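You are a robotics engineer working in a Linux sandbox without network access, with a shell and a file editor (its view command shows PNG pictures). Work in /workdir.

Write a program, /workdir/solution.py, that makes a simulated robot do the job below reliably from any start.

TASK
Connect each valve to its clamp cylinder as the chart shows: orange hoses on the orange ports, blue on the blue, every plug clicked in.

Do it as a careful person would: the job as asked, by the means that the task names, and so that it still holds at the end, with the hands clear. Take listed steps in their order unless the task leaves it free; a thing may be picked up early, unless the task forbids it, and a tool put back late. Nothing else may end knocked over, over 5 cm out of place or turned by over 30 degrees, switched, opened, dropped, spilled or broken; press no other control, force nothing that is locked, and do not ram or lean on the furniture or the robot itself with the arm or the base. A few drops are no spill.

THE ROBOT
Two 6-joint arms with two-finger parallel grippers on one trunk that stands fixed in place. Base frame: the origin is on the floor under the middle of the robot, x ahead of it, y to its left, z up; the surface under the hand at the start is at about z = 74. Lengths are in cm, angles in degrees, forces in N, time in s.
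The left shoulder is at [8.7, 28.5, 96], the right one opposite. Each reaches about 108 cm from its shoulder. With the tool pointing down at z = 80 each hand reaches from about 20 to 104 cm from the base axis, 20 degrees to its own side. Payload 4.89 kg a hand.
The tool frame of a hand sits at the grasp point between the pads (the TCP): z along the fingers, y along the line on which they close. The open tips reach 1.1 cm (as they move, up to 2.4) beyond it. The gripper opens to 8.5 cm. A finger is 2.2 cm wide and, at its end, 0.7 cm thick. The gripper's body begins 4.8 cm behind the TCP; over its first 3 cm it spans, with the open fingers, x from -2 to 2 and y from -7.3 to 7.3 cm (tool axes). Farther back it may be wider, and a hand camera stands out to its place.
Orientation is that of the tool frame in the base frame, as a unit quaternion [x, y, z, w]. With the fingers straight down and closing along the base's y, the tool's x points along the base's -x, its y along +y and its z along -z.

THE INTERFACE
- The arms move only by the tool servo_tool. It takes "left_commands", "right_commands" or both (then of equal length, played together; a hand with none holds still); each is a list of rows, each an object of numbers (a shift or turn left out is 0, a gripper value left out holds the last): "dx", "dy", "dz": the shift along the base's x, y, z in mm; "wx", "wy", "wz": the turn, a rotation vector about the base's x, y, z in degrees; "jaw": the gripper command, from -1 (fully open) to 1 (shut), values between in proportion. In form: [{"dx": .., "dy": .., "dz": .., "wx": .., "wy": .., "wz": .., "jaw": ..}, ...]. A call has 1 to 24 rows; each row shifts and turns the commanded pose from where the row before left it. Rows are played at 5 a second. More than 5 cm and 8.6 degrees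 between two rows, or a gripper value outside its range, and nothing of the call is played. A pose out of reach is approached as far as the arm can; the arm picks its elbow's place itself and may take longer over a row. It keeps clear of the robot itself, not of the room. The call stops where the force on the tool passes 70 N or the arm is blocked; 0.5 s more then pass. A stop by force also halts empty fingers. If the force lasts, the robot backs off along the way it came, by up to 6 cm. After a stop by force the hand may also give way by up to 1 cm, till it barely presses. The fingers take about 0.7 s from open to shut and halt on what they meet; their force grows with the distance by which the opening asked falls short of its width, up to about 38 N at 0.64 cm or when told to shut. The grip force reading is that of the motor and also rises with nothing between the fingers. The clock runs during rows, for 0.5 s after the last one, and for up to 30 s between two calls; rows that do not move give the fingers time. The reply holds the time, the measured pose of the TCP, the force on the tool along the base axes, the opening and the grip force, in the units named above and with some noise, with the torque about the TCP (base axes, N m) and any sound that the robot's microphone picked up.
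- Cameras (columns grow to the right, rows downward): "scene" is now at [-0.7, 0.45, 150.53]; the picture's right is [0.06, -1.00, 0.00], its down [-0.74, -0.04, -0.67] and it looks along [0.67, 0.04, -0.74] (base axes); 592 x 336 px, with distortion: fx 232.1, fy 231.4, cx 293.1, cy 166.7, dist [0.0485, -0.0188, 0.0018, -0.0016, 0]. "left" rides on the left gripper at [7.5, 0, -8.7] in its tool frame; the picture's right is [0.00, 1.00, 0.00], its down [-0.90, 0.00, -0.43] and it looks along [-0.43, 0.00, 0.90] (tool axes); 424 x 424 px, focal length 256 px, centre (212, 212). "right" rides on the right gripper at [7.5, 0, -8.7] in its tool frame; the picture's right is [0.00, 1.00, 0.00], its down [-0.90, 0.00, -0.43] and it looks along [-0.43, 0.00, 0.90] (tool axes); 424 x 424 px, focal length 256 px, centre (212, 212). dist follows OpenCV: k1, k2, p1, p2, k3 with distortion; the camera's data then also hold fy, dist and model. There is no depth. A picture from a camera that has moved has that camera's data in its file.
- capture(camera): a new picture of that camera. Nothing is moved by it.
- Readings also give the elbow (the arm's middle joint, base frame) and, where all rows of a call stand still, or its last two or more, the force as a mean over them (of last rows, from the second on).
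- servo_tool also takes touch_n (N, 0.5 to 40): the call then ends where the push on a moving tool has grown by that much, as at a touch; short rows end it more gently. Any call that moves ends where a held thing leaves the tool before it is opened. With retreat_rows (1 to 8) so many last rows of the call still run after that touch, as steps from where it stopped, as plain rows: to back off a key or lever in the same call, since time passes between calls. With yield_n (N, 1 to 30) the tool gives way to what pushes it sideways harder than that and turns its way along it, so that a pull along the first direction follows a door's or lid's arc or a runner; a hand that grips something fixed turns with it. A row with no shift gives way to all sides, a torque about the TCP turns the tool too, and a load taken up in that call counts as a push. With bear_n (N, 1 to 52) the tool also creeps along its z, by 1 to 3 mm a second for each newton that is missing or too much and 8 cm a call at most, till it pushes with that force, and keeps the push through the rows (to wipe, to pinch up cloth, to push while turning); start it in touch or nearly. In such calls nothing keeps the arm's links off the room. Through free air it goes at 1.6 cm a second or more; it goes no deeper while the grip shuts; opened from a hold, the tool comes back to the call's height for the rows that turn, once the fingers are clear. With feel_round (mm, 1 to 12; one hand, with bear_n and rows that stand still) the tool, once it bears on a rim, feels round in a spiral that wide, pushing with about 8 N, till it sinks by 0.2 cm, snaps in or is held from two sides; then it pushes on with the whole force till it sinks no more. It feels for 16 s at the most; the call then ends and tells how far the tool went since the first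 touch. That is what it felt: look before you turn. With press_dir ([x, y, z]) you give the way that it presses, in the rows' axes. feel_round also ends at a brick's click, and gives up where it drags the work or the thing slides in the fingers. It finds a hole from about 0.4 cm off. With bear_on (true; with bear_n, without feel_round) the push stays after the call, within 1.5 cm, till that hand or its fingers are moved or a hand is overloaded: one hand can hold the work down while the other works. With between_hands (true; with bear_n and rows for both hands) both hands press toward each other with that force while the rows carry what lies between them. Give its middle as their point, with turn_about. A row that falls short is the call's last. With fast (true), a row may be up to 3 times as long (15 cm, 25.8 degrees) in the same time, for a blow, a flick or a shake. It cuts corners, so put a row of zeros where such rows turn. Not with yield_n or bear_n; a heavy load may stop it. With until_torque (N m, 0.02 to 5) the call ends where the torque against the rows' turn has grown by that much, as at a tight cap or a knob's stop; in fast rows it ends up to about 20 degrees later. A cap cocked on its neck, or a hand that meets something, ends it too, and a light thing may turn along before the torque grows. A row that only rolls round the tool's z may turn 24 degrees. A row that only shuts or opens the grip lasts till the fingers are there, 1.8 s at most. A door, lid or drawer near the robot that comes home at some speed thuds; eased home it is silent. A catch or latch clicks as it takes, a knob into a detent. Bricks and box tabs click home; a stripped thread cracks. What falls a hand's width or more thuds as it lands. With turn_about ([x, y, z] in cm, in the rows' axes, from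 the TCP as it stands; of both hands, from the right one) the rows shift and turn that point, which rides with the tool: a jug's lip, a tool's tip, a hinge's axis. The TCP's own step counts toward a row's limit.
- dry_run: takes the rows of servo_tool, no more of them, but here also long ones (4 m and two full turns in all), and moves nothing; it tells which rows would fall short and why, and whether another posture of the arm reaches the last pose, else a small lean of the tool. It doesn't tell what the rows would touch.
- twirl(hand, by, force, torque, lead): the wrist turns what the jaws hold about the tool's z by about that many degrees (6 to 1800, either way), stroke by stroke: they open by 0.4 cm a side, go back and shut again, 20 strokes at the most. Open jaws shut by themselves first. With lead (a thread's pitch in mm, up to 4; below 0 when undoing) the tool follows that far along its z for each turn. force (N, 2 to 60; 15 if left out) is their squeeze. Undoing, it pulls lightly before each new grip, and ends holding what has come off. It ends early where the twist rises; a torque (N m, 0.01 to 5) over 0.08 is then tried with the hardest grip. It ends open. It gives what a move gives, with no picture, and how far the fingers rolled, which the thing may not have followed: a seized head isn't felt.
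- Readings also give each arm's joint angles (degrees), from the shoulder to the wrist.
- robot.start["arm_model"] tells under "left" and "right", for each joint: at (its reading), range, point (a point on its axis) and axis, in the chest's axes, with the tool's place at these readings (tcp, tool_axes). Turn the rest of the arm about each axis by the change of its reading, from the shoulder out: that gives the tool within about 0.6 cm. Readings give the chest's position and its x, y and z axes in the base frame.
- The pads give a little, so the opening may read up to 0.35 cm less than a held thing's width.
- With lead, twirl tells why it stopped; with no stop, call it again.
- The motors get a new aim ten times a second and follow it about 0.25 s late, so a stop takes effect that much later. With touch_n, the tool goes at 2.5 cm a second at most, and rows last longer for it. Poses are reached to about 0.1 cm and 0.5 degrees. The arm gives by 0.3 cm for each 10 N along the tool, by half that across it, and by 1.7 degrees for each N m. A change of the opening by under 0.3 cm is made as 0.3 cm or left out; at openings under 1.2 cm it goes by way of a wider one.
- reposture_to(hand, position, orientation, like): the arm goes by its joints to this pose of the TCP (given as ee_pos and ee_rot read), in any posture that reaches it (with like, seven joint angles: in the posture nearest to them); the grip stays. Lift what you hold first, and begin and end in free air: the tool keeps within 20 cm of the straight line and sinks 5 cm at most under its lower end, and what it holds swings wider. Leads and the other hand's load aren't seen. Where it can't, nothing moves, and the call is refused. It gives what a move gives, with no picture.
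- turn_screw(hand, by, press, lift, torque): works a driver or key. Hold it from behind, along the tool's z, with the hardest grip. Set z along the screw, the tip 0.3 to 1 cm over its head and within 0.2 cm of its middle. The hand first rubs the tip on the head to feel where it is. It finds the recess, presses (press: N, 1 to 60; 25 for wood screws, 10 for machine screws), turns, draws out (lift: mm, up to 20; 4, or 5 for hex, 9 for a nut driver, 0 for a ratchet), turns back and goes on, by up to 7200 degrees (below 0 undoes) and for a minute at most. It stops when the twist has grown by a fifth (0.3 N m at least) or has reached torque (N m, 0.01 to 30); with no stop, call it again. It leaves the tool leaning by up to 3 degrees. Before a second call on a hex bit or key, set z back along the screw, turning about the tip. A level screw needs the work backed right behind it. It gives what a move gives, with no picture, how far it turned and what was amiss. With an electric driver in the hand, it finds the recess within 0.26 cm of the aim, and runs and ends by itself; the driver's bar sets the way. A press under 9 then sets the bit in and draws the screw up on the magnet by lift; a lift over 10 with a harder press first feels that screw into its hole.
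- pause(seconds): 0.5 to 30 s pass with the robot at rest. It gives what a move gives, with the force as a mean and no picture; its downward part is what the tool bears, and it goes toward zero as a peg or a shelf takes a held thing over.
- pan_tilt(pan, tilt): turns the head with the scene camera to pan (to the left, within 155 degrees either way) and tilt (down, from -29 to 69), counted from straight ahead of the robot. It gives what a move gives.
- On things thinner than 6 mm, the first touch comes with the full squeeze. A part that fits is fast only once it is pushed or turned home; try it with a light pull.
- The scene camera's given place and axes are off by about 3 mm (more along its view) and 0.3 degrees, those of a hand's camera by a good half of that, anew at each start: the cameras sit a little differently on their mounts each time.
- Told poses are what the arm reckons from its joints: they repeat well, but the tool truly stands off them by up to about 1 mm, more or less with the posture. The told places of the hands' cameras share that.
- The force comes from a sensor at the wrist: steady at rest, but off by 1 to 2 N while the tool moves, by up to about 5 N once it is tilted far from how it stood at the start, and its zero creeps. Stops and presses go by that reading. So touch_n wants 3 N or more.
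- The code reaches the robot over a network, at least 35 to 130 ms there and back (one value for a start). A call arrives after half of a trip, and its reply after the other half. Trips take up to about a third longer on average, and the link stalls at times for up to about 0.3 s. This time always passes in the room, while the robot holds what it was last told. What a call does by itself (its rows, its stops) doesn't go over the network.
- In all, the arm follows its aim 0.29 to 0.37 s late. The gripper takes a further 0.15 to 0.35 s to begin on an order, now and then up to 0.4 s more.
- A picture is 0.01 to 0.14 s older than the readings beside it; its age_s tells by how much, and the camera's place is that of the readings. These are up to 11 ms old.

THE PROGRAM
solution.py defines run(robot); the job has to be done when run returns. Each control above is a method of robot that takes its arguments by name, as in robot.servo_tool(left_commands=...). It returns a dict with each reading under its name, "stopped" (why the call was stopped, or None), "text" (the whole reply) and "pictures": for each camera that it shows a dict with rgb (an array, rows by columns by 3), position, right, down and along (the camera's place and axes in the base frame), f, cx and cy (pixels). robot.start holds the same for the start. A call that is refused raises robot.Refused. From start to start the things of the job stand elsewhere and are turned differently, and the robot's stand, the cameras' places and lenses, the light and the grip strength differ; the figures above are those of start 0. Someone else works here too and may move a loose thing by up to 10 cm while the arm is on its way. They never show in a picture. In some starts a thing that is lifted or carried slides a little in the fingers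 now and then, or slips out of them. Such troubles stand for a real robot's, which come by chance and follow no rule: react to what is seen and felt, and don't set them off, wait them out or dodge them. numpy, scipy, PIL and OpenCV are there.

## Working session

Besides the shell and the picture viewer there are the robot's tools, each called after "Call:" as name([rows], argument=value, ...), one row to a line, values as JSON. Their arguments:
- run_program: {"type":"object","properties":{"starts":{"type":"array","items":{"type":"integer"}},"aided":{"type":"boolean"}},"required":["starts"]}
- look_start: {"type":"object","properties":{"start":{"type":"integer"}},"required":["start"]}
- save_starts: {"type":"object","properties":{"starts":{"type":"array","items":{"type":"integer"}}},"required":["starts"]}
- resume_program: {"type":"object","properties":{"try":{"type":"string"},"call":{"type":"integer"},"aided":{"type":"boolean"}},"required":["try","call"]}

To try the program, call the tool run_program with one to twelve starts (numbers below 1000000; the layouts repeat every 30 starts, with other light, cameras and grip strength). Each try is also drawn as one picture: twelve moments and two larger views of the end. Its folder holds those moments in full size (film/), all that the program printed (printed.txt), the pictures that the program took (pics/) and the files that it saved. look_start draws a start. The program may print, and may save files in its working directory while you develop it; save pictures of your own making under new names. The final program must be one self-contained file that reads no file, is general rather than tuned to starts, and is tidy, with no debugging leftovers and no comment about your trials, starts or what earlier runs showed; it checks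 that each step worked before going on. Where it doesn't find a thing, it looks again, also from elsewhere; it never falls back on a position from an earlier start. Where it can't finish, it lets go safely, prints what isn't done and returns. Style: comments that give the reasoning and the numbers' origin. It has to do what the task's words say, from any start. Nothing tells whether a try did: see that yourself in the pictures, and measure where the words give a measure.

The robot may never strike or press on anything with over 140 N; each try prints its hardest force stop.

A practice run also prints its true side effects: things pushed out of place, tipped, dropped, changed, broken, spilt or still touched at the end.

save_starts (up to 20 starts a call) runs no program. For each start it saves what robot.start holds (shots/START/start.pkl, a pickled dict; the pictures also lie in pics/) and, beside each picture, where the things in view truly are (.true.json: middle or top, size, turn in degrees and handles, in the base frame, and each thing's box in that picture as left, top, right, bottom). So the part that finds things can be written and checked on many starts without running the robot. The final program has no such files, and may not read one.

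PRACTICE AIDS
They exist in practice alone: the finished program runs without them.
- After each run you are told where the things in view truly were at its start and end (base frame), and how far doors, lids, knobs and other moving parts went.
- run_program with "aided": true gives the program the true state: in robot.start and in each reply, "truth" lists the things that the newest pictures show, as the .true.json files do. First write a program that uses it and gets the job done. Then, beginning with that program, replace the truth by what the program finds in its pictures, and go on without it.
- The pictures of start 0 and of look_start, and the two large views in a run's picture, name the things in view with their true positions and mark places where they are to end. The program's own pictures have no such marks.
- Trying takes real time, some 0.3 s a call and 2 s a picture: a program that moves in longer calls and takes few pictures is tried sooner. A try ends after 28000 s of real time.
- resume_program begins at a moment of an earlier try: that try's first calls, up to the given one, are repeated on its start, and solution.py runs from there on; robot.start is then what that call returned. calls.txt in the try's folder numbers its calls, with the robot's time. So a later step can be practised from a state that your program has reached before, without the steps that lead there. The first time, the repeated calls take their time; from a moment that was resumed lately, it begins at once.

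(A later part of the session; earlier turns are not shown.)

Call:
run_program(starts=[0,3,9,12,27,29,16,7], aided=true)

```text
start 0: the program ran to its end; ended at 1129 s after 636 calls; force stops 0; side effects: none; picture: runs/018_start0/film.png
truly, at the start (base frame, cm): orange air hose middle [49.6, -29.5, 74.4]; orange hose plug middle [48.0, -18.4, 74.8], turned -4.0 degrees; orange hose plug middle [52.6, -18.7, 74.8], turned -4.0 degrees; blue air hose middle [52.2, 34.0, 74.4]; blue hose plug middle [44.2, 26.2, 74.8], turned 146.0 degrees; blue hose plug middle [48.0, 23.6, 74.8], turned 146.0 degrees; orange air hose middle [64.0, 37.4, 74.6]; orange hose plug middle [58.2, 27.7, 74.8], turned 160.0 degrees; orange hose plug middle [62.2, 26.4, 74.8], turned 159.0 degrees; blue air hose middle [60.8, -27.7, 74.4]; blue hose plug middle [57.6, -17.0, 74.8], turned 5.0 degrees; blue hose plug middle [62.1, -16.6, 74.8], turned 5.0 degrees; orange air hose middle [74.0, -28.1, 74.4]; orange hose plug middle [66.4, -19.7, 74.8], turned 30.0 degrees; orange hose plug middle [71.1, -17.2, 74.8], turned 27.0 degrees; blue air hose middle [66.7, 37.9, 74.5]
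truly, at the end (base frame, cm): orange air hose middle [70.2, -0.6, 90.6]; orange hose plug middle [74.9, 3.1, 80.1], turned -165.0 degrees; orange hose plug middle [65.8, -7.0, 80.1], turned -107.0 degrees; blue air hose middle [66.8, -5.3, 90.2]; blue hose plug middle [74.9, -0.5, 80.1], turned 15.0 degrees; blue hose plug middle [59.2, -7.0, 80.1], turned 45.0 degrees; orange air hose middle [71.0, 8.8, 90.1]; orange hose plug middle [74.9, 17.8, 80.1], turned 31.0 degrees; orange hose plug middle [65.8, 1.0, 80.1], turned 2.0 degrees; blue air hose middle [67.2, 12.2, 90.2]; blue hose plug middle [74.9, 6.9, 80.1], turned 135.0 degrees; blue hose plug middle [59.2, 17.0, 80.1], turned 149.0 degrees; orange air hose middle [69.8, 13.8, 90.9]; orange hose plug middle [74.9, 10.5, 80.1], turned 135.0 degrees; orange hose plug middle [65.8, 17.0, 80.1], turned 164.0 degrees; blue air hose middle [67.3, -0.1, 89.5]
The chart shows V1 to C3, V2 to C1, V3 to C4, V4 to C2
Trouble: the plug did not click in
Trouble: the plug did not click in
Trouble: the plug did not click in
Trouble: the plug did not click in
Trouble: the plug did not click in
done 8 sounds []

start 3: the program ran to its end; ended at 1071 s after 555 calls; force stops 0; side effects: blue hose a is still touched; picture: runs/018_start3/film.png
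truly, at the start (base frame, cm): orange air hose middle [50.4, -38.2, 74.4]; orange hose plug middle [46.5, -27.6, 74.8], turned 9.0 degrees; orange hose plug middle [51.0, -26.9, 74.8], turned 9.0 degrees; blue air hose middle [41.0, 21.2, 74.4]; blue hose plug middle [41.1, 10.0, 74.8], turned -168.0 degrees; blue hose plug middle [45.6, 11.0, 74.8], turned -168.0 degrees; orange air hose middle [56.5, 26.8, 74.7]; orange hose plug middle [55.1, 16.2, 75.0], turned -15.0 degrees; orange hose plug middle [58.2, 16.1, 74.8], turned 16.0 degrees; blue air hose middle [60.2, -42.7, 74.4]; blue hose plug middle [59.1, -31.5, 74.8], turned -6.0 degrees; blue hose plug middle [63.7, -32.0, 74.8], turned -6.0 degrees; orange air hose middle [70.9, -39.0, 74.4]; orange hose plug middle [67.6, -28.2, 74.8], turned 5.0 degrees; orange hose plug middle [72.2, -27.8, 74.8], turned 5.0 degrees; blue air hose middle [68.5, 25.8, 74.4]
truly, at the end (base frame, cm): orange air hose middle [69.2, -10.8, 90.0]; orange hose plug middle [74.9, -6.9, 80.1], turned -165.0 degrees; orange hose plug middle [65.8, -17.0, 80.1], turned -108.0 degrees; blue air hose middle [67.3, 2.2, 90.3]; blue hose plug middle [59.2, 7.0, 80.1], turned 160.0 degrees; blue hose plug middle [74.9, -3.1, 80.1], turned 135.0 degrees; orange air hose middle [70.0, -7.8, 90.5]; orange hose plug middle [74.9, -14.3, 80.1], turned -85.0 degrees; orange hose plug middle [65.9, -1.0, 80.1], turned -72.0 degrees; blue air hose middle [40.8, -1.5, 99.5]; blue hose plug middle [44.7, -7.9, 94.5], turned 134.0 degrees; blue hose plug middle [40.6, -1.7, 85.3], turned 131.0 degrees; orange air hose middle [70.4, 3.8, 91.0]; orange hose plug middle [74.9, 0.5, 80.1], turned 135.0 degrees; orange hose plug middle [65.8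, 7.0, 80.2], turned 161.0 degrees; blue air hose middle [66.9, -13.9, 90.5]
The chart shows V1 to C3, V2 to C1, V3 to C4, V4 to C2
Trouble: the plug did not click in
Trouble: the plug could not be measured
Trouble: the plug did not click in
Trouble: the plug could not be measured
Trouble: the plug could not be measured
Trouble: the plug could not be measured
Trouble: the plug could not be measured
Trouble: the plug could not be measured
done 7 sounds []

start 9: the program ran to its end; ended at 207 s after 94 calls; force stops 0; side effects: orange hose a is still touched; picture: runs/018_start9/film.png
truly, at the start (base frame, cm): orange air hose middle [40.8, -14.1, 74.4]; orange hose plug middle [45.3, -3.8, 74.8], turned -35.0 degrees; orange hose plug middle [49.0, -6.5, 74.8], turned -35.0 degrees; blue air hose middle [57.8, 45.0, 74.4]; blue hose plug middle [50.7, 36.3, 74.8], turned 152.0 degrees; blue hose plug middle [54.7, 34.2, 74.8], turned 152.0 degrees; orange air hose middle [68.2, 43.0, 74.4]; orange hose plug middle [63.3, 32.8, 74.8], turned 166.0 degrees; orange hose plug middle [67.8, 31.7, 74.8], turned 166.0 degrees; blue air hose middle [58.9, -24.3, 74.4]; blue hose plug middle [57.3, -13.2, 74.8], turned -3.0 degrees; blue hose plug middle [61.9, -13.4, 74.8], turned -3.0 degrees; orange air hose middle [61.0, -26.4, 74.8]; orange hose plug middle [64.1, -15.8, 75.0], turned 171.0 degrees; orange hose plug middle [66.5, -17.5, 74.8], turned 140.0 degrees; blue air hose middle [76.4, 49.1, 74.4]
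truly, at the end (base frame, cm): orange air hose middle [49.6, 14.4, 99.4]; orange hose plug middle [53.8, 7.1, 99.6], turned 170.0 degrees; orange hose plug middle [48.9, 12.7, 83.8], turned 128.0 degrees; blue air hose middle [57.8, 45.0, 74.4]; blue hose plug middle [50.7, 36.3, 74.8], turned 152.0 degrees; blue hose plug middle [54.7, 34.2, 74.8], turned 152.0 degrees; orange air hose middle [68.2, 43.0, 74.4]; orange hose plug middle [63.3, 32.8, 74.8], turned 166.0 degrees; orange hose plug middle [67.8, 31.7, 74.8], turned 166.0 degrees; blue air hose middle [59.0, -24.2, 74.4]; blue hose plug middle [57.4, -13.0, 74.8], turned -3.0 degrees; blue hose plug middle [62.0, -13.4, 74.8], turned -2.0 degrees; orange air hose middle [61.0, -26.3, 74.8]; orange hose plug middle [64.1, -15.8, 75.0], turned 170.0 degrees; orange hose plug middle [66.6, -17.4, 74.9], turned 139.0 degrees; blue air hose middle [76.4, 49.1, 74.4]
The chart shows V1 to C3, V2 to C1, V3 to C4, V4 to C2
Trouble: the plug is not where it should be
Trouble: the plug is not where it should be
Trouble: the plug is not where it should be
Trouble: the plug is not where it should be
Trouble: the plug could not be measured
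Trouble: a move ended early: out of reach
Trouble: a move ended early: out of reach
done 0 sounds []

start 12: the program ran to its end; ended at 1254 s after 750 calls; force stops 0; side effects: blue hose a is still touched; blue hose b is still touched; orange hose is still touched; picture: runs/018_start12/film.png
truly, at the start (base frame, cm): orange air hose middle [51.9, -42.1, 74.4]; orange hose plug middle [46.8, -32.0, 74.8], turned 15.0 degrees; orange hose plug middle [51.2, -30.8, 74.8], turned 15.0 degrees; blue air hose middle [38.1, 16.1, 74.4]; blue hose plug middle [36.2, 5.0, 74.8], turned -178.0 degrees; blue hose plug middle [40.8, 5.2, 74.8], turned -178.0 degrees; orange air hose middle [64.1, 19.2, 74.9]; orange hose plug middle [56.1, 11.7, 74.8], turned 144.0 degrees; orange hose plug middle [58.0, 9.9, 74.8], turned 136.0 degrees; blue air hose middle [59.8, -47.5, 74.8]; blue hose plug middle [57.0, -37.2, 75.0], turned -157.0 degrees; blue hose plug middle [59.7, -36.7, 74.8], turned 173.0 degrees; orange air hose middle [69.5, -44.0, 74.4]; orange hose plug middle [70.4, -32.7, 74.8], turned -16.0 degrees; orange hose plug middle [74.4, -34.0, 74.8], turned -13.0 degrees; blue air hose middle [67.0, 22.5, 74.4]
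truly, at the end (base frame, cm): orange air hose middle [64.9, -4.8, 83.3]; orange hose plug middle [65.8, -14.0, 80.3], turned 149.0 degrees; orange hose plug middle [74.8, 2.9, 80.4], turned 94.0 degrees; blue air hose middle [67.4, -2.1, 90.2]; blue hose plug middle [59.2, 2.0, 80.1], turned 114.0 degrees; blue hose plug middle [74.9, -8.0, 80.1], turned -179.0 degrees; orange air hose middle [68.1, -13.2, 89.9]; orange hose plug middle [65.8, -6.0, 80.1], turned 103.0 degrees; orange hose plug middle [74.8, -19.3, 80.2], turned 46.0 degrees; blue air hose middle [59.9, -47.5, 75.0]; blue hose plug middle [57.3, -37.1, 75.0], turned -157.0 degrees; blue hose plug middle [59.9, -36.7, 74.9], turned 173.0 degrees; orange air hose middle [70.0, -0.5, 90.9]; orange hose plug middle [74.9, -4.5, 80.1], turned -166.0 degrees; orange hose plug middle [65.8, 2.0, 80.1], turned 132.0 degrees; blue air hose middle [65.9, -14.7, 92.0]
The chart shows V1 to C3, V2 to C1, V3 to C4, V4 to C2
Trouble: the plug did not click in
Trouble: the plug did not click in
Trouble: the plug did not click in
Trouble: the plug did not click in
Trouble: a move ended early: out of reach
Trouble: a move ended early: out of reach
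Trouble: the plug did not click in
Trouble: the plug did not click in
Trouble: the plug did not click in
Trouble: the plug did not click in
Trouble: the plug did not click in
Trouble: the plug did not click in
done 6 sounds []

start 27: the program ran to its end; ended at 815 s after 387 calls; force stops 0; side effects: blue hose a is still touched; blue hose b is still touched; picture: runs/018_start27/film.png
truly, at the start (base frame, cm): orange air hose middle [39.4, -13.3, 74.4]; orange hose plug middle [36.8, -2.4, 74.8], turned 2.0 degrees; orange hose plug middle [41.4, -2.3, 74.8], turned 2.0 degrees; blue air hose middle [43.4, 40.5, 74.4]; blue hose plug middle [41.4, 29.5, 74.8], turned -178.0 degrees; blue hose plug middle [46.0, 29.6, 74.8], turned -178.0 degrees; orange air hose middle [59.6, 41.9, 74.4]; orange hose plug middle [58.5, 30.7, 74.8], turned -174.0 degrees; orange hose plug middle [63.0, 31.2, 74.8], turned -174.0 degrees; blue air hose middle [64.7, -26.3, 74.4]; blue hose plug middle [57.4, -17.7, 74.8], turned 28.0 degrees; blue hose plug middle [61.5, -15.5, 74.8], turned 28.0 degrees; orange air hose middle [71.2, -21.2, 74.8]; orange hose plug middle [66.9, -10.6, 74.8], turned 12.0 degrees; orange hose plug middle [71.5, -10.1, 74.8], turned 12.0 degrees; blue air hose middle [67.6, 45.7, 74.7]
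truly, at the end (base frame, cm): orange air hose middle [70.2, 18.7, 90.9]; orange hose plug middle [74.9, 15.5, 80.1], turned 135.0 degrees; orange hose plug middle [65.8, 22.0, 80.1], turned 162.0 degrees; blue air hose middle [66.9, 0.9, 90.4]; blue hose plug middle [74.9, 4.5, 80.1], turned 9.0 degrees; blue hose plug middle [59.2, -2.0, 80.1], turned 30.0 degrees; orange air hose middle [70.9, 14.1, 90.1]; orange hose plug middle [74.9, 22.9, 80.1], turned 31.0 degrees; orange hose plug middle [65.8, 6.0, 80.1], turned 16.0 degrees; blue air hose middle [67.3, 17.2, 90.2]; blue hose plug middle [74.9, 11.9, 80.1], turned 135.0 degrees; blue hose plug middle [59.2, 22.0, 80.1], turned 151.0 degrees; orange air hose middle [69.7, 7.4, 90.4]; orange hose plug middle [65.8, 14.0, 80.1], turned -79.0 degrees; orange hose plug middle [74.9, 0.7, 80.2], turned 169.0 degrees; blue air hose middle [67.7, 45.6, 74.9]
The chart shows V1 to C3, V2 to C1, V3 to C4, V4 to C2
Trouble: the plug is not where it should be
Trouble: the plug is not where it should be
Trouble: the plug is not where it should be
Trouble: the plug is not where it should be
Trouble: the plug is not where it should be
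Trouble: the plug is not where it should be
Trouble: the plug is not where it should be
Trouble: the plug is not where it should be
done 6 sounds []

start 29: the program ran to its end; ended at 1070 s after 618 calls; force stops 0; side effects: none; picture: runs/018_start29/film.png
truly, at the start (base frame, cm): orange air hose middle [65.3, -29.5, 74.4]; orange hose plug middle [56.0, -22.9, 74.8], turned 42.0 degrees; orange hose plug middle [60.9, -18.9, 74.8], turned 35.0 degrees; blue air hose middle [54.3, 34.1, 74.4]; blue hose plug middle [49.3, 24.0, 74.8], turned 165.0 degrees; blue hose plug middle [53.7, 22.9, 74.8], turned 165.0 degrees; orange air hose middle [65.1, 41.3, 74.4]; orange hose plug middle [61.5, 30.6, 74.8], turned 173.0 degrees; orange hose plug middle [66.1, 30.1, 74.8], turned 173.0 degrees; blue air hose middle [68.0, -8.7, 78.6]; blue hose plug middle [70.0, -19.7, 75.0], turned 21.0 degrees; blue hose plug middle [77.7, -14.7, 75.2], turned 37.0 degrees; orange air hose middle [84.1, -30.2, 74.4]; orange hose plug middle [77.7, -21.0, 74.8], turned 23.0 degrees; orange hose plug middle [81.9, -19.2, 74.8], turned 23.0 degrees; blue air hose middle [84.1, 40.5, 74.4]
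truly, at the end (base frame, cm): orange air hose middle [80.4, 2.7, 90.4]; orange hose plug middle [84.9, -4.2, 80.1], turned 180.0 degrees; orange hose plug middle [75.8, 9.0, 80.1], turned -170.0 degrees; blue air hose middle [75.0, 7.7, 85.6]; blue hose plug middle [84.9, 6.9, 80.1], turned -48.0 degrees; blue hose plug middle [69.2, 17.0, 80.1], turned 45.0 degrees; orange air hose middle [78.5, 10.6, 87.5]; orange hose plug middle [84.9, 17.9, 80.1], turned 31.0 degrees; orange hose plug middle [75.8, 1.0, 80.1], turned -42.0 degrees; blue air hose middle [68.4, -8.8, 78.4]; blue hose plug middle [70.3, -19.7, 75.0], turned 19.0 degrees; blue hose plug middle [76.6, -16.0, 75.1], turned 28.0 degrees; orange air hose middle [80.1, -1.7, 90.8]; orange hose plug middle [84.9, 3.1, 80.1], turned 179.0 degrees; orange hose plug middle [75.8, -7.0, 80.1], turned -124.0 degrees; blue air hose middle [77.3, -4.4, 90.5]
The chart shows V1 to C3, V2 to C1, V3 to C4, V4 to C2
Trouble: the plug did not click in
Trouble: the plug did not click in
Trouble: the plug did not click in
Trouble: no loose hose is in reach
Trouble: no loose hose is in reach
Trouble: no loose hose is in reach
Trouble: no loose hose is in reach
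Trouble: no loose hose is in reach
Trouble: no loose hose is in reach
Trouble: no loose hose is in reach
done 6 sounds []

start 16: the program ran to its end; ended at 1781 s after 961 calls; force stops 1, the hardest at 82 N; side effects: blue hose a is still touched; blue hose b is still touched; orange hose is still touched; picture: runs/018_start16/film.png
truly, at the start (base frame, cm): orange air hose middle [57.8, -27.2, 74.4]; orange hose plug middle [55.5, -16.3, 74.8], turned 0.0 degrees; orange hose plug middle [60.1, -16.2, 74.8], turned 0.0 degrees; blue air hose middle [64.4, 33.2, 74.4]; blue hose plug middle [63.6, 22.0, 74.8], turned -172.0 degrees; blue hose plug middle [68.2, 22.6, 74.8], turned -172.0 degrees; orange air hose middle [78.7, 31.4, 74.4]; orange hose plug middle [73.3, 21.6, 74.8], turned 164.0 degrees; orange hose plug middle [77.7, 20.2, 74.8], turned 162.0 degrees; blue air hose middle [75.8, -39.0, 74.7]; blue hose plug middle [71.5, -29.0, 75.0], turned -151.0 degrees; blue hose plug middle [75.3, -28.3, 74.8], turned 177.0 degrees; orange air hose middle [83.1, -31.7, 74.4]; orange hose plug middle [82.0, -20.5, 74.8], turned -6.0 degrees; orange hose plug middle [86.5, -20.9, 74.8], turned -6.0 degrees; blue air hose middle [80.9, 36.4, 74.7]
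truly, at the end (base frame, cm): orange air hose middle [81.2, 5.9, 85.8]; orange hose plug middle [89.9, 5.5, 80.4], turned -41.0 degrees; orange hose plug middle [80.8, 12.0, 80.3], turned 158.0 degrees; blue air hose middle [81.4, -5.2, 89.3]; blue hose plug middle [74.2, 4.0, 80.1], turned 166.0 degrees; blue hose plug middle [89.9, -12.8, 80.2], turned 64.0 degrees; orange air hose middle [84.7, -6.0, 90.6]; orange hose plug middle [89.9, -1.9, 80.1], turned 45.0 degrees; orange hose plug middle [80.8, -12.0, 80.1], turned 64.0 degrees; blue air hose middle [81.6, 3.1, 90.9]; blue hose plug middle [90.0, 8.9, 82.0], turned -154.0 degrees; blue hose plug middle [74.3, -4.0, 80.2], turned 176.0 degrees; orange air hose middle [86.4, 4.7, 86.5]; orange hose plug middle [80.8, -4.0, 80.1], turned 74.0 degrees; orange hose plug middle [89.9, 12.9, 80.1], turned 118.0 degrees; blue air hose middle [84.3, -11.1, 83.9]
The chart shows V1 to C3, V2 to C1, V3 to C4, V4 to C2
Trouble: the plug did not click in
Trouble: the plug did not click in
Trouble: a move ended early: out of reach
Trouble: a move ended early: out of reach
Trouble: the plug could not be measured
Trouble: a move ended early: stopped in row 8 (right hand): the force on the tool passed its limit at 82 N (the readings are from after the stop); the commanded pose is now the measured one
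Trouble: the plug did not click in
Trouble: the plug did not click in
Trouble: the plug did not click in
Trouble: the plug could not be measured
Trouble: the plug did not click in
Trouble: the plug did not click in
Trouble: the plug did not click in
Trouble: the plug did not click in
Trouble: the plug did not click in
Trouble: the plug did not click in
Trouble: the plug did not click in
Trouble: the plug did not click in
done 7 sounds []

start 7: the program ran to its end; ended at 1088 s after 638 calls; force stops 0; side effects: blue hose a is still touched; blue hose b is still touched; orange hose is still touched; picture: runs/018_start7/film.png
truly, at the start (base frame, cm): orange air hose middle [61.8, -34.3, 74.4]; orange hose plug middle [61.8, -23.1, 74.8], turned -12.0 degrees; orange hose plug middle [66.3, -24.0, 74.8], turned -12.0 degrees; blue air hose middle [49.0, 21.8, 74.4]; blue hose plug middle [51.9, 10.9, 74.8], turned -154.0 degrees; blue hose plug middle [56.0, 12.9, 74.8], turned -154.0 degrees; orange air hose middle [68.5, 30.1, 74.4]; orange hose plug middle [61.5, 21.3, 74.8], turned 153.0 degrees; orange hose plug middle [65.6, 19.3, 74.8], turned 153.0 degrees; blue air hose middle [76.6, -36.7, 74.4]; blue hose plug middle [72.0, -26.4, 74.8], turned 12.0 degrees; blue hose plug middle [76.5, -25.4, 74.8], turned 12.0 degrees; orange air hose middle [85.9, -38.5, 74.4]; orange hose plug middle [81.0, -28.4, 74.8], turned 15.0 degrees; orange hose plug middle [84.6, -27.5, 74.8], turned 19.0 degrees; blue air hose middle [81.5, 30.6, 74.4]
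truly, at the end (base frame, cm): orange air hose middle [84.5, 8.4, 90.9]; orange hose plug middle [89.8, 5.5, 80.2], turned 106.0 degrees; orange hose plug middle [80.8, 12.0, 80.1], turned 173.0 degrees; blue air hose middle [81.9, 7.1, 90.2]; blue hose plug middle [74.2, 12.0, 80.1], turned 170.0 degrees; blue hose plug middle [89.9, 1.9, 80.1], turned 106.0 degrees; orange air hose middle [84.3, -6.0, 90.0]; orange hose plug middle [80.8, -12.0, 80.1], turned 64.0 degrees; blue air hose middle [82.0, -4.0, 89.5]; blue hose plug middle [89.9, -12.9, 80.1], turned 150.0 degrees; blue hose plug middle [74.2, 4.0, 80.1], turned 164.0 degrees; orange air hose middle [86.5, 4.6, 86.3]; orange hose plug middle [80.8, -4.0, 80.1], turned 75.0 degrees; orange hose plug middle [89.9, 13.0, 80.2], turned 128.0 degrees; blue air hose middle [82.3, 1.8, 90.8]; blue hose plug middle [90.0, 9.1, 81.9], turned 45.0 degrees
The chart shows V1 to C3, V2 to C1, V3 to C4, V4 to C2
Trouble: the plug did not click in
Trouble: the plug did not click in
Trouble: the plug did not click in
Trouble: the plug did not click in
Trouble: the plug did not click in
Trouble: the plug did not click in
Trouble: the plug did not click in
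done 7 sounds []
```

```bash
cd /workdir; for s in 0 3 7 12 16 27 29; do echo == $s; grep -E "SEAT|TROUBLE in plug_in" runs/018_start$s/log.txt | awk '{printf "%s | ", $0}' | sed 's/  */ /g; s/TROUBLE in plug_in : the plug did not click in/FAIL/g; s/SEAT //g'; echo; done
```

```text
== 0
 90.9 right slant36 [-0.08 0.05 -1.4 ] | 106.6 left slant40 [ 0.06 -0.05 -1.33] | 184.8 right slant36 [-0.12 0.05 -1.42] | 200.1 left slant40 [ 0.01 -0.04 -1.32] | 273.5 right slant36 [-0.02 0.06 -1.4 ] | 281.6 left slant40 [-0.15 -0.02 -1.44] | 362.1 left slant36 [-0.03 -0.05 -1.57] | 378.0 right slant40 [ 0.09 0.05 -1.34] | 459.8 left slant36 [-0.01 0.03 -1.42] | 487.9 right slant40 [ 0.09 0.07 -1.4 ] | 579.2 FAIL | 626.7 right slant40 [-0.03 0.01 -1.4 ] | 642.5 left slant40 [ 0.07 -0.1 -1.3 ] | 710.9 left slant36 [-0.12 -0.09 -1.35] | 740.4 FAIL | 781.2 left slant36 [-0.13 -0.09 -1.36] | 812.4 FAIL | 853.4 left slant36 [-0.12 -0.06 -1.4 ] | 882.7 FAIL | 924.5 left slant36 [-0.11 -0.07 -1.39] | 963.1 FAIL | 1004.5 left slant36 [-0.15 -0.06 -1.39] | 1020.2 right slant40 [ 0.09 0.04 -1.31] | 1094.9 left slant36 [-0.25 0.04 -1.76] | 1115.6 right slant40 [-0.07 0.02 -1.4 ] | 
== 3
 85.6 right slant36 [-0.16 0.01 -1.36] | 93.2 left slant40 [-0.18 0.11 -1.35] | 183.5 right slant36 [-0.01 0.02 -1.38] | 191.4 left slant40 [-0.13 0.08 -1.3 ] | 285.8 left slant36 [-0.08 0.08 -1.36] | 307.0 right slant40 [ 0.02 0.01 -1.52] | 381.3 right slant36 [-0.12 0.03 -1.46] | 389.8 left slant40 [-0.01 0.1 -1.39] | 464.1 left slant36 [-0.17 0.06 -1.46] | 480.5 right slant40 [ 0.09 0.01 -1.4 ] | 564.9 left slant36 [ 0.01 0.13 -1.42] | 595.2 FAIL | 646.8 left slant36 [ 0.04 0.11 -1.41] | 676.0 right slant40 [ 0.1 0.03 -1.41] | 749.8 right slant36 [-0.22 -0.01 -1.25] | 757.9 left slant40 [-0.16 0.09 -1.5 ] |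 862.4 right slant36 [-0. -0.04 -1.29] | 905.6 FAIL | 
== 7
 83.8 right slant36 [-0.07 0.02 -1.35] | 100.2 left slant40 [ 0.02 -0.06 -1.32] | 170.6 left slant36 [-0.07 -0.05 -1.49] | 178.0 right slant40 [-0.02 0.01 -1.31] | 248.9 right slant36 [-0.12 -0.01 -1.4 ] | 257.0 left slant40 [-0.09 -0.05 -1.49] | 333.1 right slant36 [-0.13 0.05 -1.32] | 352.7 left slant40 [-0.1 -0.02 -1.42] | 420.6 left slant36 [-0.18 0.05 -1.45] | 436.7 right slant40 [ 0.02 0.04 -1.39] | 515.8 right slant36 [-0.08 -0.02 -1.42] | 531.9 left slant40 [-0.02 -0.03 -1.29] | 606.9 right slant36 [-0.02 0.04 -1.4 ] | 614.8 left slant40 [-0.12 -0.02 -1.38] | 701.2 FAIL | 759.0 FAIL | 805.2 right slant40 [-0.07 -0.03 -1.35] | 832.7 FAIL | 873.8 right slant40 [-0.13 -0.04 -1.32] | 901.6 FAIL | 962.2 FAIL | 1021.6 FAIL | 1059.8 right slant40 [-0.2 -0. -1.31] | 1087.6 FAIL | 
== 12
 88.2 right slant36 [-0.14 0.03 -1.4 ] | 115.2 FAIL | 154.3 right slant36 [-0.16 0.02 -1.44] | 161.4 left slant40 [-0.03 -0.04 -1.27] | 230.9 right slant36 [-0.07 0.05 -1.27] | 260.0 left slant40 [ 0.08 -0.06 -1.62] | 336.3 right slant36 [-0.08 0.01 -1.35] | 351.7 left slant40 [ 0.05 -0.09 -1.34] | 424.0 left slant36 [-0.11 0. -1.45] | 439.1 right slant40 [ 0.1 0. -1.34] | 529.8 FAIL | 574.0 left slant40 [-0.16 -0.05 -1.64] | 602.1 FAIL | 660.5 FAIL | 725.3 left slant40 [-0.21 -0.06 -1.67] | 732.4 right slant40 [-0.04 0.05 -1.28] | 801.9 left slant36 [-0.06 0.09 -1.42] | 809.4 right slant40 [-0.06 0.01 -1.32] | 927.6 FAIL | 964.8 right slant40 [-0.09 0.03 -1.28] | 993.2 FAIL | 1031.9 right slant40 [-0.02 0.03 -1.2 ] | 1068.8 FAIL | 1127.5 FAIL | 1186.8 FAIL | 1253.8 FAIL | 
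== 16
 89.8 left slant36 [-0.15 -0.03 -1.46] | 98.3 right slant40 [-0.02 0.04 -1.4 ] | 173.3 left slant36 [-0.13 -0.02 -1.41] | 181.2 right slant40 [-0.01 0.05 -1.29] | 282.5 FAIL | 326.9 left slant40 [-0.29 0.01 -1.37] | 359.4 FAIL | 416.9 TROUBLE in plug_in : a move ended early: out of reach | 510.8 right slant40 [-0.06 0.02 -1.2 ] | 527.9 left slant40 [-0.01 -0.04 -1.22] | 603.6 right slant36 [-0.25 0.05 -1.37] | 611.8 left slant40 [-0.07 -0.03 -1.31] | 690.6 right slant36 [-0.11 -0.04 -1.28] | 699.2 left slant40 [-0.16 -0.07 -1.38] | 783.5 left slant36 [ 0.01 0.04 -1.32] | 815.9 FAIL | 867.7 left slant36 [ 0.02 0.07 -1.34] | 899.7 FAIL | 943.6 left slant36 [-0.08 0.06 -1.31] | 975.5 FAIL | 1023.7 left slant36 [-0.09 0.04 -1.36] | 1032.2 right slant40 [-0.24 0.04 -1.31] | 1155.4 FAIL | 1210.9 left slant40 [-0.14 0.02 -1.37] | 1218.6 right slant40 [-0.21 0.01 -1.21] | 1338.1 FAIL | 1378.5 right slant40 [-0.12 0.02 -1.28] | 1410.4 FAIL | 1479.9 FAIL | 1544.9 FAIL | 1586.1 right slant40 [-0.18 0.05 -1.33] | 1618.8 FAIL | 1667.7 right slant40 [-0.3 0.02 -1.31] | 1699.9 FAIL | 1749.1 right slant40 [-0.34 0.03 -1.32] | 1780.8 FAIL | 
== 27
 85.7 right slant36 [-0.08 0.07 -1.42] | 114.8 left slant40 [ 0.18 -0.06 -1.41] | 196.3 right slant36 [-0.04 0.07 -1.41] | 216.4 left slant40 [-0.07 -0.08 -1.32] | 294.4 left slant36 [-0.13 0.01 -1.37] | 302.6 right slant40 [-0.04 0.07 -1.43] | 376.9 left slant36 [-0.18 -0.07 -1.24] | 393.7 right slant40 [ 0.06 0. -1.26] | 467.3 left slant36 [-0.2 -0.07 -1.24] | 476.0 right slant40 [-0.11 0.03 -1.49] | 570.0 right slant36 [-0.14 0.08 -1.4 ] | 586.6 left slant40 [-0.04 0.02 -1.23] | 
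== 29
 86.4 left slant42 [-0.05 -0.02 -1.3 ] | 95.3 right slant40 [-0.18 -0.01 -1.39] | 167.6 left slant36 [-0.16 -0.02 -1.31] | 175.2 right slant40 [-0.17 0.02 -1.35] | 272.5 FAIL | 312.5 left slant40 [-0.1 0.01 -1.28] | 320.8 right slant40 [-0.07 0.02 -1.33] | 394.6 right slant36 [-0.17 0.09 -1.4 ] | 412.0 left slant40 [-0.04 -0.06 -1.38] | 517.7 FAIL | 555.3 right slant40 [ 0.01 0.05 -1.31] | 596.1 FAIL | 645.2 right slant40 [ 0.05 0.09 -1.31] | 658.1 left slant40 [-0.14 -0.08 -1.28] | 728.8 right slant36 [-0.17 0.08 -1.31] | 737.1 left slant40 [-0.23 -0.06 -1.34] | 
```

```bash
cd /workdir && ./lg 018_start0 170 | sed 's/  */ /g' | head -150
```

```text
 27.9 pick 
 27.9 choose 
 27.9 -> (Loose(Plug[ 66.62 -20.4 74.8 ][-0.51 0.86 0.01],0,side1,w1,x1),right,Grasp(0.0,slant36,[-0.57 0. 1.89],3.2),[3])
 27.9 take 
 36.1 play right {'touch_n': 5} | None | F [ 0.3 0.6 -0.9] tcp [ 67.33 -21.43 76.32]
 37.7 grip right Plug[-0.62 0. 1.9 ][ 0.58 -0. 0.81] gap 1.60 seen None true(out,y,along)=[ 0.02 -0.02 0.09]
 48.3 hand_over 
 48.3 plan_hand_over 
 48.3 -> ((270,180,135,0.13),[1],Plug[38.33 -1.11 86. ][ 0.16 -0. -0.99])
 50.4 take 
 63.9 play left {'touch_n': 5} | None | F [-0.4 -2.2 -1.2] tcp [37.37 0.13 87.05]
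 65.4 grip left Plug[-0.04 -0. 1.56][ 0.64 -0. 0.77] gap 1.64 seen None true(out,y,along)=[-0.02 -0.02 0.01]
 65.4 connect 
 73.6 grip left Plug[-0.04 -0. 1.56][ 0.64 -0. 0.77] gap 1.64 seen None true(out,y,along)=[-0.11 0.03 0.01]
 73.6 grip right Plug[-0.62 0. 1.9 ][ 0.58 -0. 0.81] gap 1.60 seen None true(out,y,along)=[0. 0.07 0.12]
 73.6 plug_in 
 73.6 plug_in right (2,225) port off [0.1 0.1 0.08]
 77.1 play right {'touch_n': 8} | stopped in row 7 (right hand) touch | F [-0.6 -0.5 0.4] tip [ 0.14 5.65 -0. ]
 81.4 play right {'touch_n': 8} | stopped in row 7 (right hand) touch | F [-1.3 0. 1.8] tip [0.34 5.88 0.11]
 86.0 play right {'touch_n': 8} | stopped in row 9 (right hand) touch | F [-0.3 0.4 -3. ] tip [ 0.08 5.55 -0.55]
 90.9 play right {'touch_n': 30} | stopped in row 22 (right hand) touch | snap F [0. 0.2 1.8] tip [ 0.19 5.62 -1.32]
 90.9 SEAT right slant36 [-0.08 0.05 -1.4 ]
 90.9 plug_in 
 90.9 plug_in left (8,120) port off [0.04 0.05 0. ]
 93.9 play left {'touch_n': 8} | stopped in row 6 (left hand) touch | F [ 0.2 -1.9 -0.8] tip [-9.03 12.06 -0.1 ]
 98.1 play left {'touch_n': 8} | stopped in row 6 (left hand) touch | F [ 0.7 -2. -0.1] tip [-8.87 11.83 0.09]
 102.5 play left {'touch_n': 8} | stopped in row 8 (left hand) touch | F [ 2.2 -1.7 -5. ] tip [-9.07 12.14 -0.56]
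 106.6 play left {'touch_n': 30} | stopped in row 18 (left hand) touch | snap F [ 1.4 -2.2 0.7] tip [-9.04 12.13 -1.33]
 106.6 SEAT left slant40 [ 0.06 -0.05 -1.33]
 106.6 let_go 
 121.7 pick 
 121.7 choose 
 121.7 -> (Loose(Plug[ 57.5 -17.79 74.78][-0.1 0.99 0. ],1,side1,w1,x0),right,Grasp(0.0,slant36,[-0.57 0. 1.89],3.2),[3])
 121.7 take 
 130.4 play right {'touch_n': 5} | None | F [ 0.4 0.8 -0.2] tcp [ 57.68 -18.96 76.29]
 131.7 grip right Plug[-0.64 0. 1.91][0.59 0. 0.81] gap 1.60 seen None true(out,y,along)=[ 0.1 -0. 0.06]
 142.9 hand_over 
 142.9 plan_hand_over 
 142.9 -> ((270,180,135,0.13),[1],Plug[38.33 -1.11 86. ][ 0.16 -0. -0.99])
 145.1 take 
 158.4 play left {'touch_n': 5} | None | F [ 0. -2.5 -0.7] tcp [37.29 0.13 87.19]
 159.9 grip left Plug[-0.08 -0. 1.68][ 0.64 -0. 0.77] gap 1.64 seen None true(out,y,along)=[-0.07 -0.04 -0.03]
 159.9 connect 
 167.8 grip left Plug[-0.08 -0. 1.68][ 0.64 -0. 0.77] gap 1.64 seen None true(out,y,along)=[-0.08 0.05 0.02]
 167.8 grip right Plug[-0.64 0. 1.91][0.59 0. 0.81] gap 1.60 seen None true(out,y,along)=[ 0.16 -0.01 0.04]
 167.8 plug_in 
 167.8 plug_in right (3,225) port off [0.08 0.11 0.09]
 171.2 play right {'touch_n': 8} | stopped in row 7 (right hand) touch | F [-0.7 -0.6 1.1] tip [ 0.14 1.99 -0.14]
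 175.6 play right {'touch_n': 8} | stopped in row 7 (right hand) touch | F [-1.2 0.1 1.1] tip [0.36 2.28 0.08]
 180.3 play right {'touch_n': 8} | stopped in row 9 (right hand) touch | F [ 1.6 1.8 -3. ] tip [ 0.13 2. -0.62]
 184.8 play right {'touch_n': 30} | stopped in row 20 (right hand) touch | snap F [0.9 3.4 2.8] tip [ 0.2 2.06 -1.32]
 184.8 SEAT right slant36 [-0.12 0.05 -1.42]
 184.8 plug_in 
 184.8 plug_in left (9,105) port off [ 0.04 0.05 -0.03]
 188.0 play left {'touch_n': 8} | stopped in row 6 (left hand) touch | F [ 0.3 -0.3 -1. ] tip [-15.62 12.04 -0.08]
 191.9 play left {'touch_n': 8} | stopped in row 6 (left hand) touch | F [ 0.8 -2.3 -0.6] tip [-15.56 11.73 0.06]
 196.3 play left {'touch_n': 8} | stopped in row 8 (left hand) touch | F [ 0.8 -1.4 -5.4] tip [-15.65 12.11 -0.53]
 200.1 play left {'touch_n': 30} | stopped in row 16 (left hand) touch | snap F [ 0.1 -2.7 -0.6] tip [-15.62 12.07 -1.35]
 200.1 SEAT left slant40 [ 0.01 -0.04 -1.32]
 200.1 let_go 
 215.6 pick 
 215.6 choose 
 215.6 -> (Loose(Plug[ 47.81 -19.19 74.79][0.06 1. 0.01],0,side1,w1,x0),right,Grasp(0.0,slant36,[-0.57 0. 1.89],3.2),[3])
 215.6 take 
 224.2 play right {'touch_n': 5} | None | F [-0.1 1. 0. ] tcp [ 47.92 -20.42 76.32]
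 225.8 grip right Plug[-0.6 -0. 1.88][ 0.59 -0. 0.81] gap 1.60 seen None true(out,y,along)=[ 0.02 -0.05 0.11]
 238.1 hand_over 
 238.1 plan_hand_over 
 238.1 -> ((270,180,90,0.12),[1],Plug[38.32 4.89 86. ][ 0.16 -0. -0.99])
 240.6 take 
 255.7 play left {'touch_n': 5} | None | F [ 0.9 -1.3 -1.8] tcp [38.11 6.53 87.25]
 257.2 grip left Plug[-0.1 0. 1.61][0.65 0. 0.76] gap 1.60 seen None true(out,y,along)=[ 0.07 -0.02 0. ]
 257.2 connect 
 265.5 grip left Plug[-0.1 0. 1.61][0.65 0. 0.76] gap 1.60 seen None true(out,y,along)=[ 0.07 0.02 -0.03]
 265.5 grip right Plug[-0.6 -0. 1.88][ 0.59 -0. 0.81] gap 1.60 seen None true(out,y,along)=[0. 0.02 0.11]
 265.5 plug_in 
 265.5 plug_in right (4,285) port off [0.02 0.09 0.12]
 269.2 play right {'touch_n': 8} | stopped in row 9 (right hand) touch | F [ 1.6 -1.5 -4.1] tip [ 0.11 -1.83 -0.57]
 273.5 play right {'touch_n': 30} | stopped in row 19 (right hand) touch | snap F [ 0.1 -1.6 1.6] tip [ 0.07 -1.77 -1.28]
 273.5 SEAT right slant36 [-0.02 0.06 -1.4 ]
 273.5 plug_in 
 273.5 plug_in left (14,165) port off [0.02 0.06 0.05]
 277.2 play left {'touch_n': 8} | stopped in row 9 (left hand) touch | F [ 0.2 -1.7 -5.1] tip [ -8.93 -11.96 -0.66]
 281.6 play left {'touch_n': 30} | stopped in row 19 (left hand) touch | snap F [ 0.4 -2.5 -0.6] tip [ -8.93 -11.96 -1.39]
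 281.6 SEAT left slant40 [-0.15 -0.02 -1.44]
 281.6 let_go 
 297.2 pick 
 297.2 choose 
 297.2 -> (Loose(Plug[48.22 23.97 74.77][-0.55 -0.84 0.01],1,side1,w1,x0),left,Grasp(0.0,slant36,[-0.57 0. 1.89],3.2),[3])
 297.2 take 
 305.9 play left {'touch_n': 5} | None | F [ 0.6 -0.1 -0.7] tcp [49.01 25.12 76.23]
 307.4 grip left Plug[-0.49 0. 1.86][ 0.59 -0. 0.81] gap 1.60 seen None true(out,y,along)=[-0.03 -0.04 -0.13]
 318.1 hand_over 
 318.1 plan_hand_over 
 318.1 -> ((90,360,270,0.13),[1],Plug[45.32 4.89 86. ][-0.16 0. -0.99])
 320.6 take 
 335.6 play right {'touch_n': 5} | None | F [ 0.2 0.4 -0.3] tcp [45.45 3.56 87.55]
 337.1 grip right Plug[-0.09 -0. 1.6 ][ 0.64 -0. 0.77] gap 1.60 seen None true(out,y,along)=[-0.1 -0.06 0.17]
 337.1 connect 
 344.7 grip left Plug[-0.49 0. 1.86][ 0.59 -0. 0.81] gap 1.60 seen None true(out,y,along)=[-0.02 0.03 -0.08]
 344.7 grip right Plug[-0.09 -0. 1.6 ][ 0.64 -0. 0.77] gap 1.60 seen None true(out,y,along)=[-0.12 0.01 0.12]
 344.7 plug_in 
 344.7 plug_in left (15,135) port off [0. 0.07 0.04]
 348.3 play left {'touch_n': 8} | stopped in row 8 (left hand) touch | F [-0.1 -2.4 -1.7] tip [-15.66 -12. -0.17]
 352.8 play left {'touch_n': 8} | stopped in row 8 (left hand) touch | F [ 0.3 -2.3 -1.4] tip [-15.39 -12.14 -0.11]
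 357.8 play left {'touch_n': 8} | stopped in row 10 (left hand) touch | F [ 1.1 -2.2 -4.6] tip [-15.68 -11.85 -0.8 ]
 362.1 play left {'touch_n': 30} | stopped in row 19 (left hand) touch | snap F [ 2.1 -3.4 -1.6] tip [-15.64 -11.92 -1.53]
 362.1 SEAT left slant36 [-0.03 -0.05 -1.57]
 362.1 plug_in 
 362.1 plug_in right (5,285) port off [0.03 0.08 0.1 ]
 365.2 play right {'touch_n': 8} | stopped in row 6 (right hand) touch | F [-0.6 1. 1.5] tip [ 0.04 -5.26 0.16]
 369.3 play right {'touch_n': 8} | stopped in row 7 (right hand) touch | F [-0.3 1.5 0.6] tip [-0.06 -5.1 0.17]
 373.9 play right {'touch_n': 8} | stopped in row 9 (right hand) touch | F [ 0.9 0.8 -4.6] tip [ 0.09 -5.5 -0.5 ]
 378.0 play right {'touch_n': 30} | stopped in row 18 (right hand) touch | snap F [-1. 2. 1.6] tip [ 0.1 -5.49 -1.24]
 378.0 SEAT right slant40 [ 0.09 0.05 -1.34]
 378.0 let_go 
 394.1 pick 
 394.1 choose 
 394.1 -> (Loose(Plug[85.18 26.57 74.78][ 0.17 -0.99 -0. ],0,side-1,w0,x0),left,Grasp(0.0,slant36,[-0.57 0. 1.89],3.0),[3])
 394.1 take 
 403.5 play left {'touch_n': 5} | None | F [ 0.2 -2. -1.3] tcp [84.94 27.79 76.28]
 405.0 grip left Plug[-0.56 -0. 1.82][0.59 0. 0.81] gap 1.60 seen None true(out,y,along)=[ 4.89 12.48 13.89]
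 417.3 hand_over 
 417.3 plan_hand_over 
 417.3 -> ((135,225,225,0.26),[1],Plug[39.35 2.42 86. ][ 0.11 0.11 -0.99])
 419.9 take 
 433.4 play right {'touch_n': 5} | None | F [-1.5 -0.2 1.4] tcp [38.8 1.26 87.58]
 434.9 grip right Plug[-0.12 0. 1.6 ][ 0.64 -0. 0.77] gap 1.60 seen None true(out,y,along)=[ -6.64 -19.96 7.26]
 434.9 connect 
 443.3 grip left Plug[-0.56 -0. 1.82][0.59 0. 0.81] gap 1.60 seen None true(out,y,along)=[-2.13 7.82 3.92]
 443.3 grip right Plug[-0.12 0. 1.6 ][ 0.64 -0. 0.77] gap 1.60 seen None true(out,y,along)=[-3.98 -0.12 3.87]
 443.3 plug_in 
 443.3 plug_in left (10,195) port off [ 0.08 0.09 -0.01]
 446.8 play left {'touch_n': 8} | stopped in row 6 (left hand) touch | F [-2.9 -1.9 -0.3] tip [-9.1 4.08 -0.28]
 451.1 play left {'touch_n': 8} | stopped in row 6 (left hand) touch | F [ 0.1 -2. 0.1] tip [-8.71 4.13 -0.02]
 455.6 play left {'touch_n': 8} | stopped in row 9 (left hand) touch | F [ 0.9 -2.4 -4.1] tip [-9.1 4.08 -0.63]
 459.8 play left {'touch_n': 30} | stopped in row 18 (left hand) touch | snap F [ 1. -2.5 0.5] tip [-8.99 4.06 -1.43]
 459.8 SEAT left slant36 [-0.01 0.03 -1.42]
 459.8 plug_in 
 459.8 plug_in right (6,270) port off [0.01 0.08 0.08]
 463.0 play right {'touch_n': 8} | stopped in row 6 (right hand) touch | F [-0.2 0.6 0. ] tip [ 0.02 -9.14 0.14]
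 467.0 play right {'touch_n': 8} | stopped in row 6 (right hand) touch | F [-0.3 0.8 0.7] tip [ 0.02 -8.89 0.14]
 471.0 play right {'touch_n': 8} | stopped in row 6 (right hand) touch | F [ 0.2 -1.9 -0.1] tip [ 0.05 -9.45 -0.09]
 475.2 play right {'touch_n': 8} | stopped in row 6 (right hand) touch | F [-0.1 0.4 0.7] tip [ 0.03 -8.6 0.14]
 479.7 play right {'touch_n': 8} | stopped in row 8 (right hand) touch | F [-0.2 3.4 0.1] tip [ 0.05 -9.44 -0.33]
 483.1 play right {'touch_n': 30} | stopped in row 14 (right hand) touch | F [-0.4 5. 3.3] tip [ 0.06 -9.43 -0.74]
 487.0 play right ['bear_n', 'press_dir', 'turn_about'] | None | snap F [-4.7 6.6 29.9] tip [ 0.09 -9.31 -1.33]
 487.9 SEAT right slant40 [ 0.09 0.07 -1.4 ]
 487.9 let_go 
 503.8 pick 
```

```bash
cd /workdir && cat > lf <<'E'
#!/bin/sh
# lf RUN t0 t1
awk -v a=$2 -v b=$3 '$1>=a && $1<=b' /workdir/runs/$1/log.txt | sed "s/  */ /g; s/{'touch_n': /t/; s/stopped in row /r/; s/ (right hand)//; s/ (left hand)//; s/ true(out,y,along).*//; s/play //; s/\['bear_n', 'press_dir', 'turn_about'\]/wig/" | grep -v -E "^ ?[0-9.]+ (plug_in|take|choose|plan_hand_over) *$" | cut -c1-${4:-170}
E
chmod +x lf; ./lf 018_start0 503 830
```

```text
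 503.8 pick 
 503.8 -> (Loose(Plug[ 76.85 -20.55 74.79][-0.27 0.96 0. ],1,side1,w1,x0),right,Grasp(0.0,slant36,[-0.57 0. 1.89],3.0),[3])
 512.5 right t5} | None | F [ 0.1 0.6 -0.8] tcp [ 77.22 -21.67 76.4 ]
 514.0 grip right Plug[-0.69 0. 1.91][0.59 0. 0.81] gap 1.60 seen None
 524.8 hand_over 
 524.8 -> ((225,135,135,0.71),[1],Plug[39.36 1.37 91. ][ 0.11 -0.11 -0.99])
 540.8 left t5} | None | F [ 0.3 -2.5 -1.8] tcp [39.12 3.01 92.03]
 542.4 grip left Plug[-0.06 -0. 1.59][ 0.64 -0. 0.77] gap 1.60 seen None
 542.4 connect 
 550.8 grip left Plug[-0.06 -0. 1.59][ 0.64 -0. 0.77] gap 1.60 seen None
 550.8 grip right Plug[-0.69 0. 1.91][0.59 0. 0.81] gap 1.60 seen None
 550.8 plug_in right (13,195) port off [0.1 0.11 0.04]
 554.0 right t8} | r6 touch | F [-1.3 -0.2 1.2] tip [-15.53 -3.92 -0.09]
 558.1 right t8} | r6 touch | F [-0.9 -0.1 1. ] tip [-15.36 -3.86 0.07]
 562.1 right t8} | r6 touch | F [-0.7 -0.3 2.2] tip [-15.75 -3.87 0.13]
 566.1 right t8} | r6 touch | F [-1.6 -0.5 2.4] tip [-15.03 -3.72 0.14]
 570.1 right t8} | r6 touch | F [-0.8 0. 2.2] tip [-15.92 -3.89 0.14]
 574.2 right t8} | r6 touch | F [-0.9 -0.5 1.7] tip [-15.38 -4.12 0.14]
 578.1 right t8} | r6 touch | F [-1.5 -0.4 1.9] tip [-15.47 -3.59 0.14]
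 579.2 TROUBLE in plug_in : the plug did not click in
 579.2 recover 
 582.6 hand_over 
 582.6 -> ((90,270,270,0.15),[2],Plug[41.82 1.39 86. ][ 0. 0.16 -0.99])
 588.2 let_go 
 600.1 right t5} | None | F [-1. 0.9 -0.3] tcp [42.07 0.04 87.05]
 601.6 grip right Plug[-0.16 0. 1.62][0.64 0. 0.77] gap 1.60 seen None
 601.6 connect 
 610.2 grip left Plug[-0.06 -0. 1.59][ 0.64 -0. 0.77] gap 1.60 seen None
 610.2 grip right Plug[-0.16 0. 1.62][0.64 0. 0.77] gap 1.60 seen None
 610.2 plug_in right (13,195) port off [0.1 0.1 0.07]
 613.6 right t8} | r7 touch | F [-4.8 -0.3 1.4] tip [-15.62 -3.91 -0.13]
 617.9 right t8} | r6 touch | F [-1.6 -0.8 1.3] tip [-15.26 -3.75 0.08]
 622.4 right t8} | r9 touch | F [-0.1 0.4 -2.6] tip [-15.62 -3.92 -0.62]
 626.7 right t30} | r18 touch | snap F [-0.4 -0.5 1.8] tip [-15.57 -3.89 -1.33]
 626.7 SEAT right slant40 [-0.03 0.01 -1.4 ]
 626.7 plug_in left (1,90) port off [-0.02 0.05 -0.03]
 629.9 left t8} | r6 touch | F [ 1.8 -0.1 -0.9] tip [ 0.02 9.37 -0.07]
 633.9 left t8} | r6 touch | F [ 0.8 -1.7 -0.8] tip [-0. 9.07 0.05]
 638.4 left t8} | r9 touch | F [ 1.4 -2.1 -5.1] tip [ 0.07 9.43 -0.57]
 642.5 left t30} | r18 touch | snap F [ 0.5 -2.1 0.9] tip [ 0.08 9.42 -1.33]
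 642.5 SEAT left slant40 [ 0.07 -0.1 -1.3 ]
 642.5 let_go 
 657.0 pick 
 657.0 -> (Loose(Plug[58.3 28.24 74.78][-0.33 -0.94 0. ],0,side-1,w0,x1),left,Grasp(0.0,slant36,[-0.57 0. 1.89],2.8),[3])
 665.3 left t5} | None | F [ 0.9 -0.7 -1. ] tcp [58.77 29.48 76.47]
 666.6 grip left Plug[-0.56 0. 1.93][0.59 0. 0.81] gap 1.60 seen None
 677.4 hand_over 
 677.4 -> ((135,225,225,0.65),[1],Plug[39.35 2.42 86. ][ 0.11 0.11 -0.99])
 692.9 right t5} | None | F [-1.7 -0.5 1.1] tcp [41.53 -0.69 86.56]
 694.5 grip right Plug[-0.12 -0. 1.67][0.64 0. 0.77] gap 1.64 seen None
 694.5 connect 
 702.7 grip left Plug[-0.56 0. 1.93][0.59 0. 0.81] gap 1.60 seen None
 702.7 grip right Plug[-0.12 -0. 1.67][0.64 0. 0.77] gap 1.64 seen None
 702.7 plug_in left (0,120) port off [ 0. 0.07 -0.11]
 706.6 left t8} | r9 touch | F [ 0.7 -1.6 -5.1] tip [ 0.08 12.93 -0.72]
 710.9 left t30} | r19 touch | snap F [ 1. -1.7 0.9] tip [ 0.14 12.9 -1.47]
 710.9 SEAT left slant36 [-0.12 -0.09 -1.35]
 710.9 plug_in right (12,165) port off [ 0.11 0.08 -0.04]
 714.2 right t8} | r6 touch | F [-1.8 -1. 3. ] tip [-8.88 -3.88 0.05]
 718.2 right t8} | r6 touch | F [-1.9 -1.7 2.5] tip [-8.67 -4.07 0.06]
 722.6 right t8} | r8 touch | F [-1.5 -1.3 3.8] tip [-9.15 -3.92 -0.3 ]
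 726.8 right t8} | r6 touch | F [-2.4 -1.9 2.6] tip [-8.42 -4.05 0.09]
 731.1 right t8} | r8 touch | F [ 1.2 -0.9 4.4] tip [-9.15 -3.9 -0.28]
 735.2 right t8} | r6 touch | F [-1.2 -1.1 2.7] tip [-8.84 -4.15 0.08]
 739.3 right t8} | r6 touch | F [-1.7 -1.9 2.9] tip [-8.77 -3.79 0.06]
 740.4 TROUBLE in plug_in : the plug did not click in
 740.4 recover 
 743.5 left {} | None | pop F [ 0.1 -2.3 -2.2] tip [ 0.12 12.91 2.59]
 746.8 hand_over 
 746.8 -> ((135,225,225,0.65),[2],Plug[39.35 2.42 86. ][ 0.11 0.11 -0.99])
 751.9 let_go 
 763.2 right t5} | None | F [-1.8 -0.6 1. ] tcp [41.56 -0.94 86.44]
 764.6 grip right Plug[-0.17 0. 1.64][ 0.64 -0. 0.77] gap 1.64 seen None
 764.6 connect 
 773.1 grip left Plug[-0.56 0. 1.93][0.59 0. 0.81] gap 1.60 seen None
 773.1 grip right Plug[-0.17 0. 1.64][ 0.64 -0. 0.77] gap 1.64 seen None
 773.1 plug_in left (0,120) port off [-0. 0.08 -0.1 ]
 777.0 left t8} | r8 touch | F [ 1. -1.8 -5.1] tip [ 0.11 12.92 -0.72]
 781.2 left t30} | r18 touch | snap F [ 0. -1.9 1.1] tip [ 0.14 12.92 -1.47]
 781.2 SEAT left slant36 [-0.13 -0.09 -1.36]
 781.2 plug_in right (12,165) port off [ 0.09 0.05 -0.02]
 784.8 right t8} | r8 touch | F [-1.9 -1.7 4.3] tip [-8.97 -3.95 -0.27]
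 788.9 right t8} | r5 touch | F [-1.9 -1.2 2.8] tip [-8.73 -4.02 0.13]
 793.3 right t8} | r8 touch | F [-0.6 -1.3 4.2] tip [-8.95 -3.96 -0.26]
 798.4 right t8} | r6 touch | F [-2.9 -1.4 2.1] tip [-8.37 -4.12 0.12]
 802.5 right t8} | r6 touch | F [-0.3 -0.7 2.5] tip [-9.32 -3.8 0.11]
 807.4 right t8} | r6 touch | F [-1.9 -0.9 2.4] tip [-9. -4.21 0.13]
 811.3 right t8} | r6 touch | F [-2.1 -1.6 2.8] tip [-8.81 -3.78 0.13]
 812.4 TROUBLE in plug_in : the plug did not click in
 812.4 recover 
 815.5 left {} | None | pop F [ 0.3 -1.9 -2.1] tip [ 0.08 12.91 2.48]
 818.9 hand_over 
 818.9 -> ((135,225,225,0.65),[2],Plug[39.35 2.42 86. ][ 0.11 0.11 -0.99])
 823.9 let_go 
```

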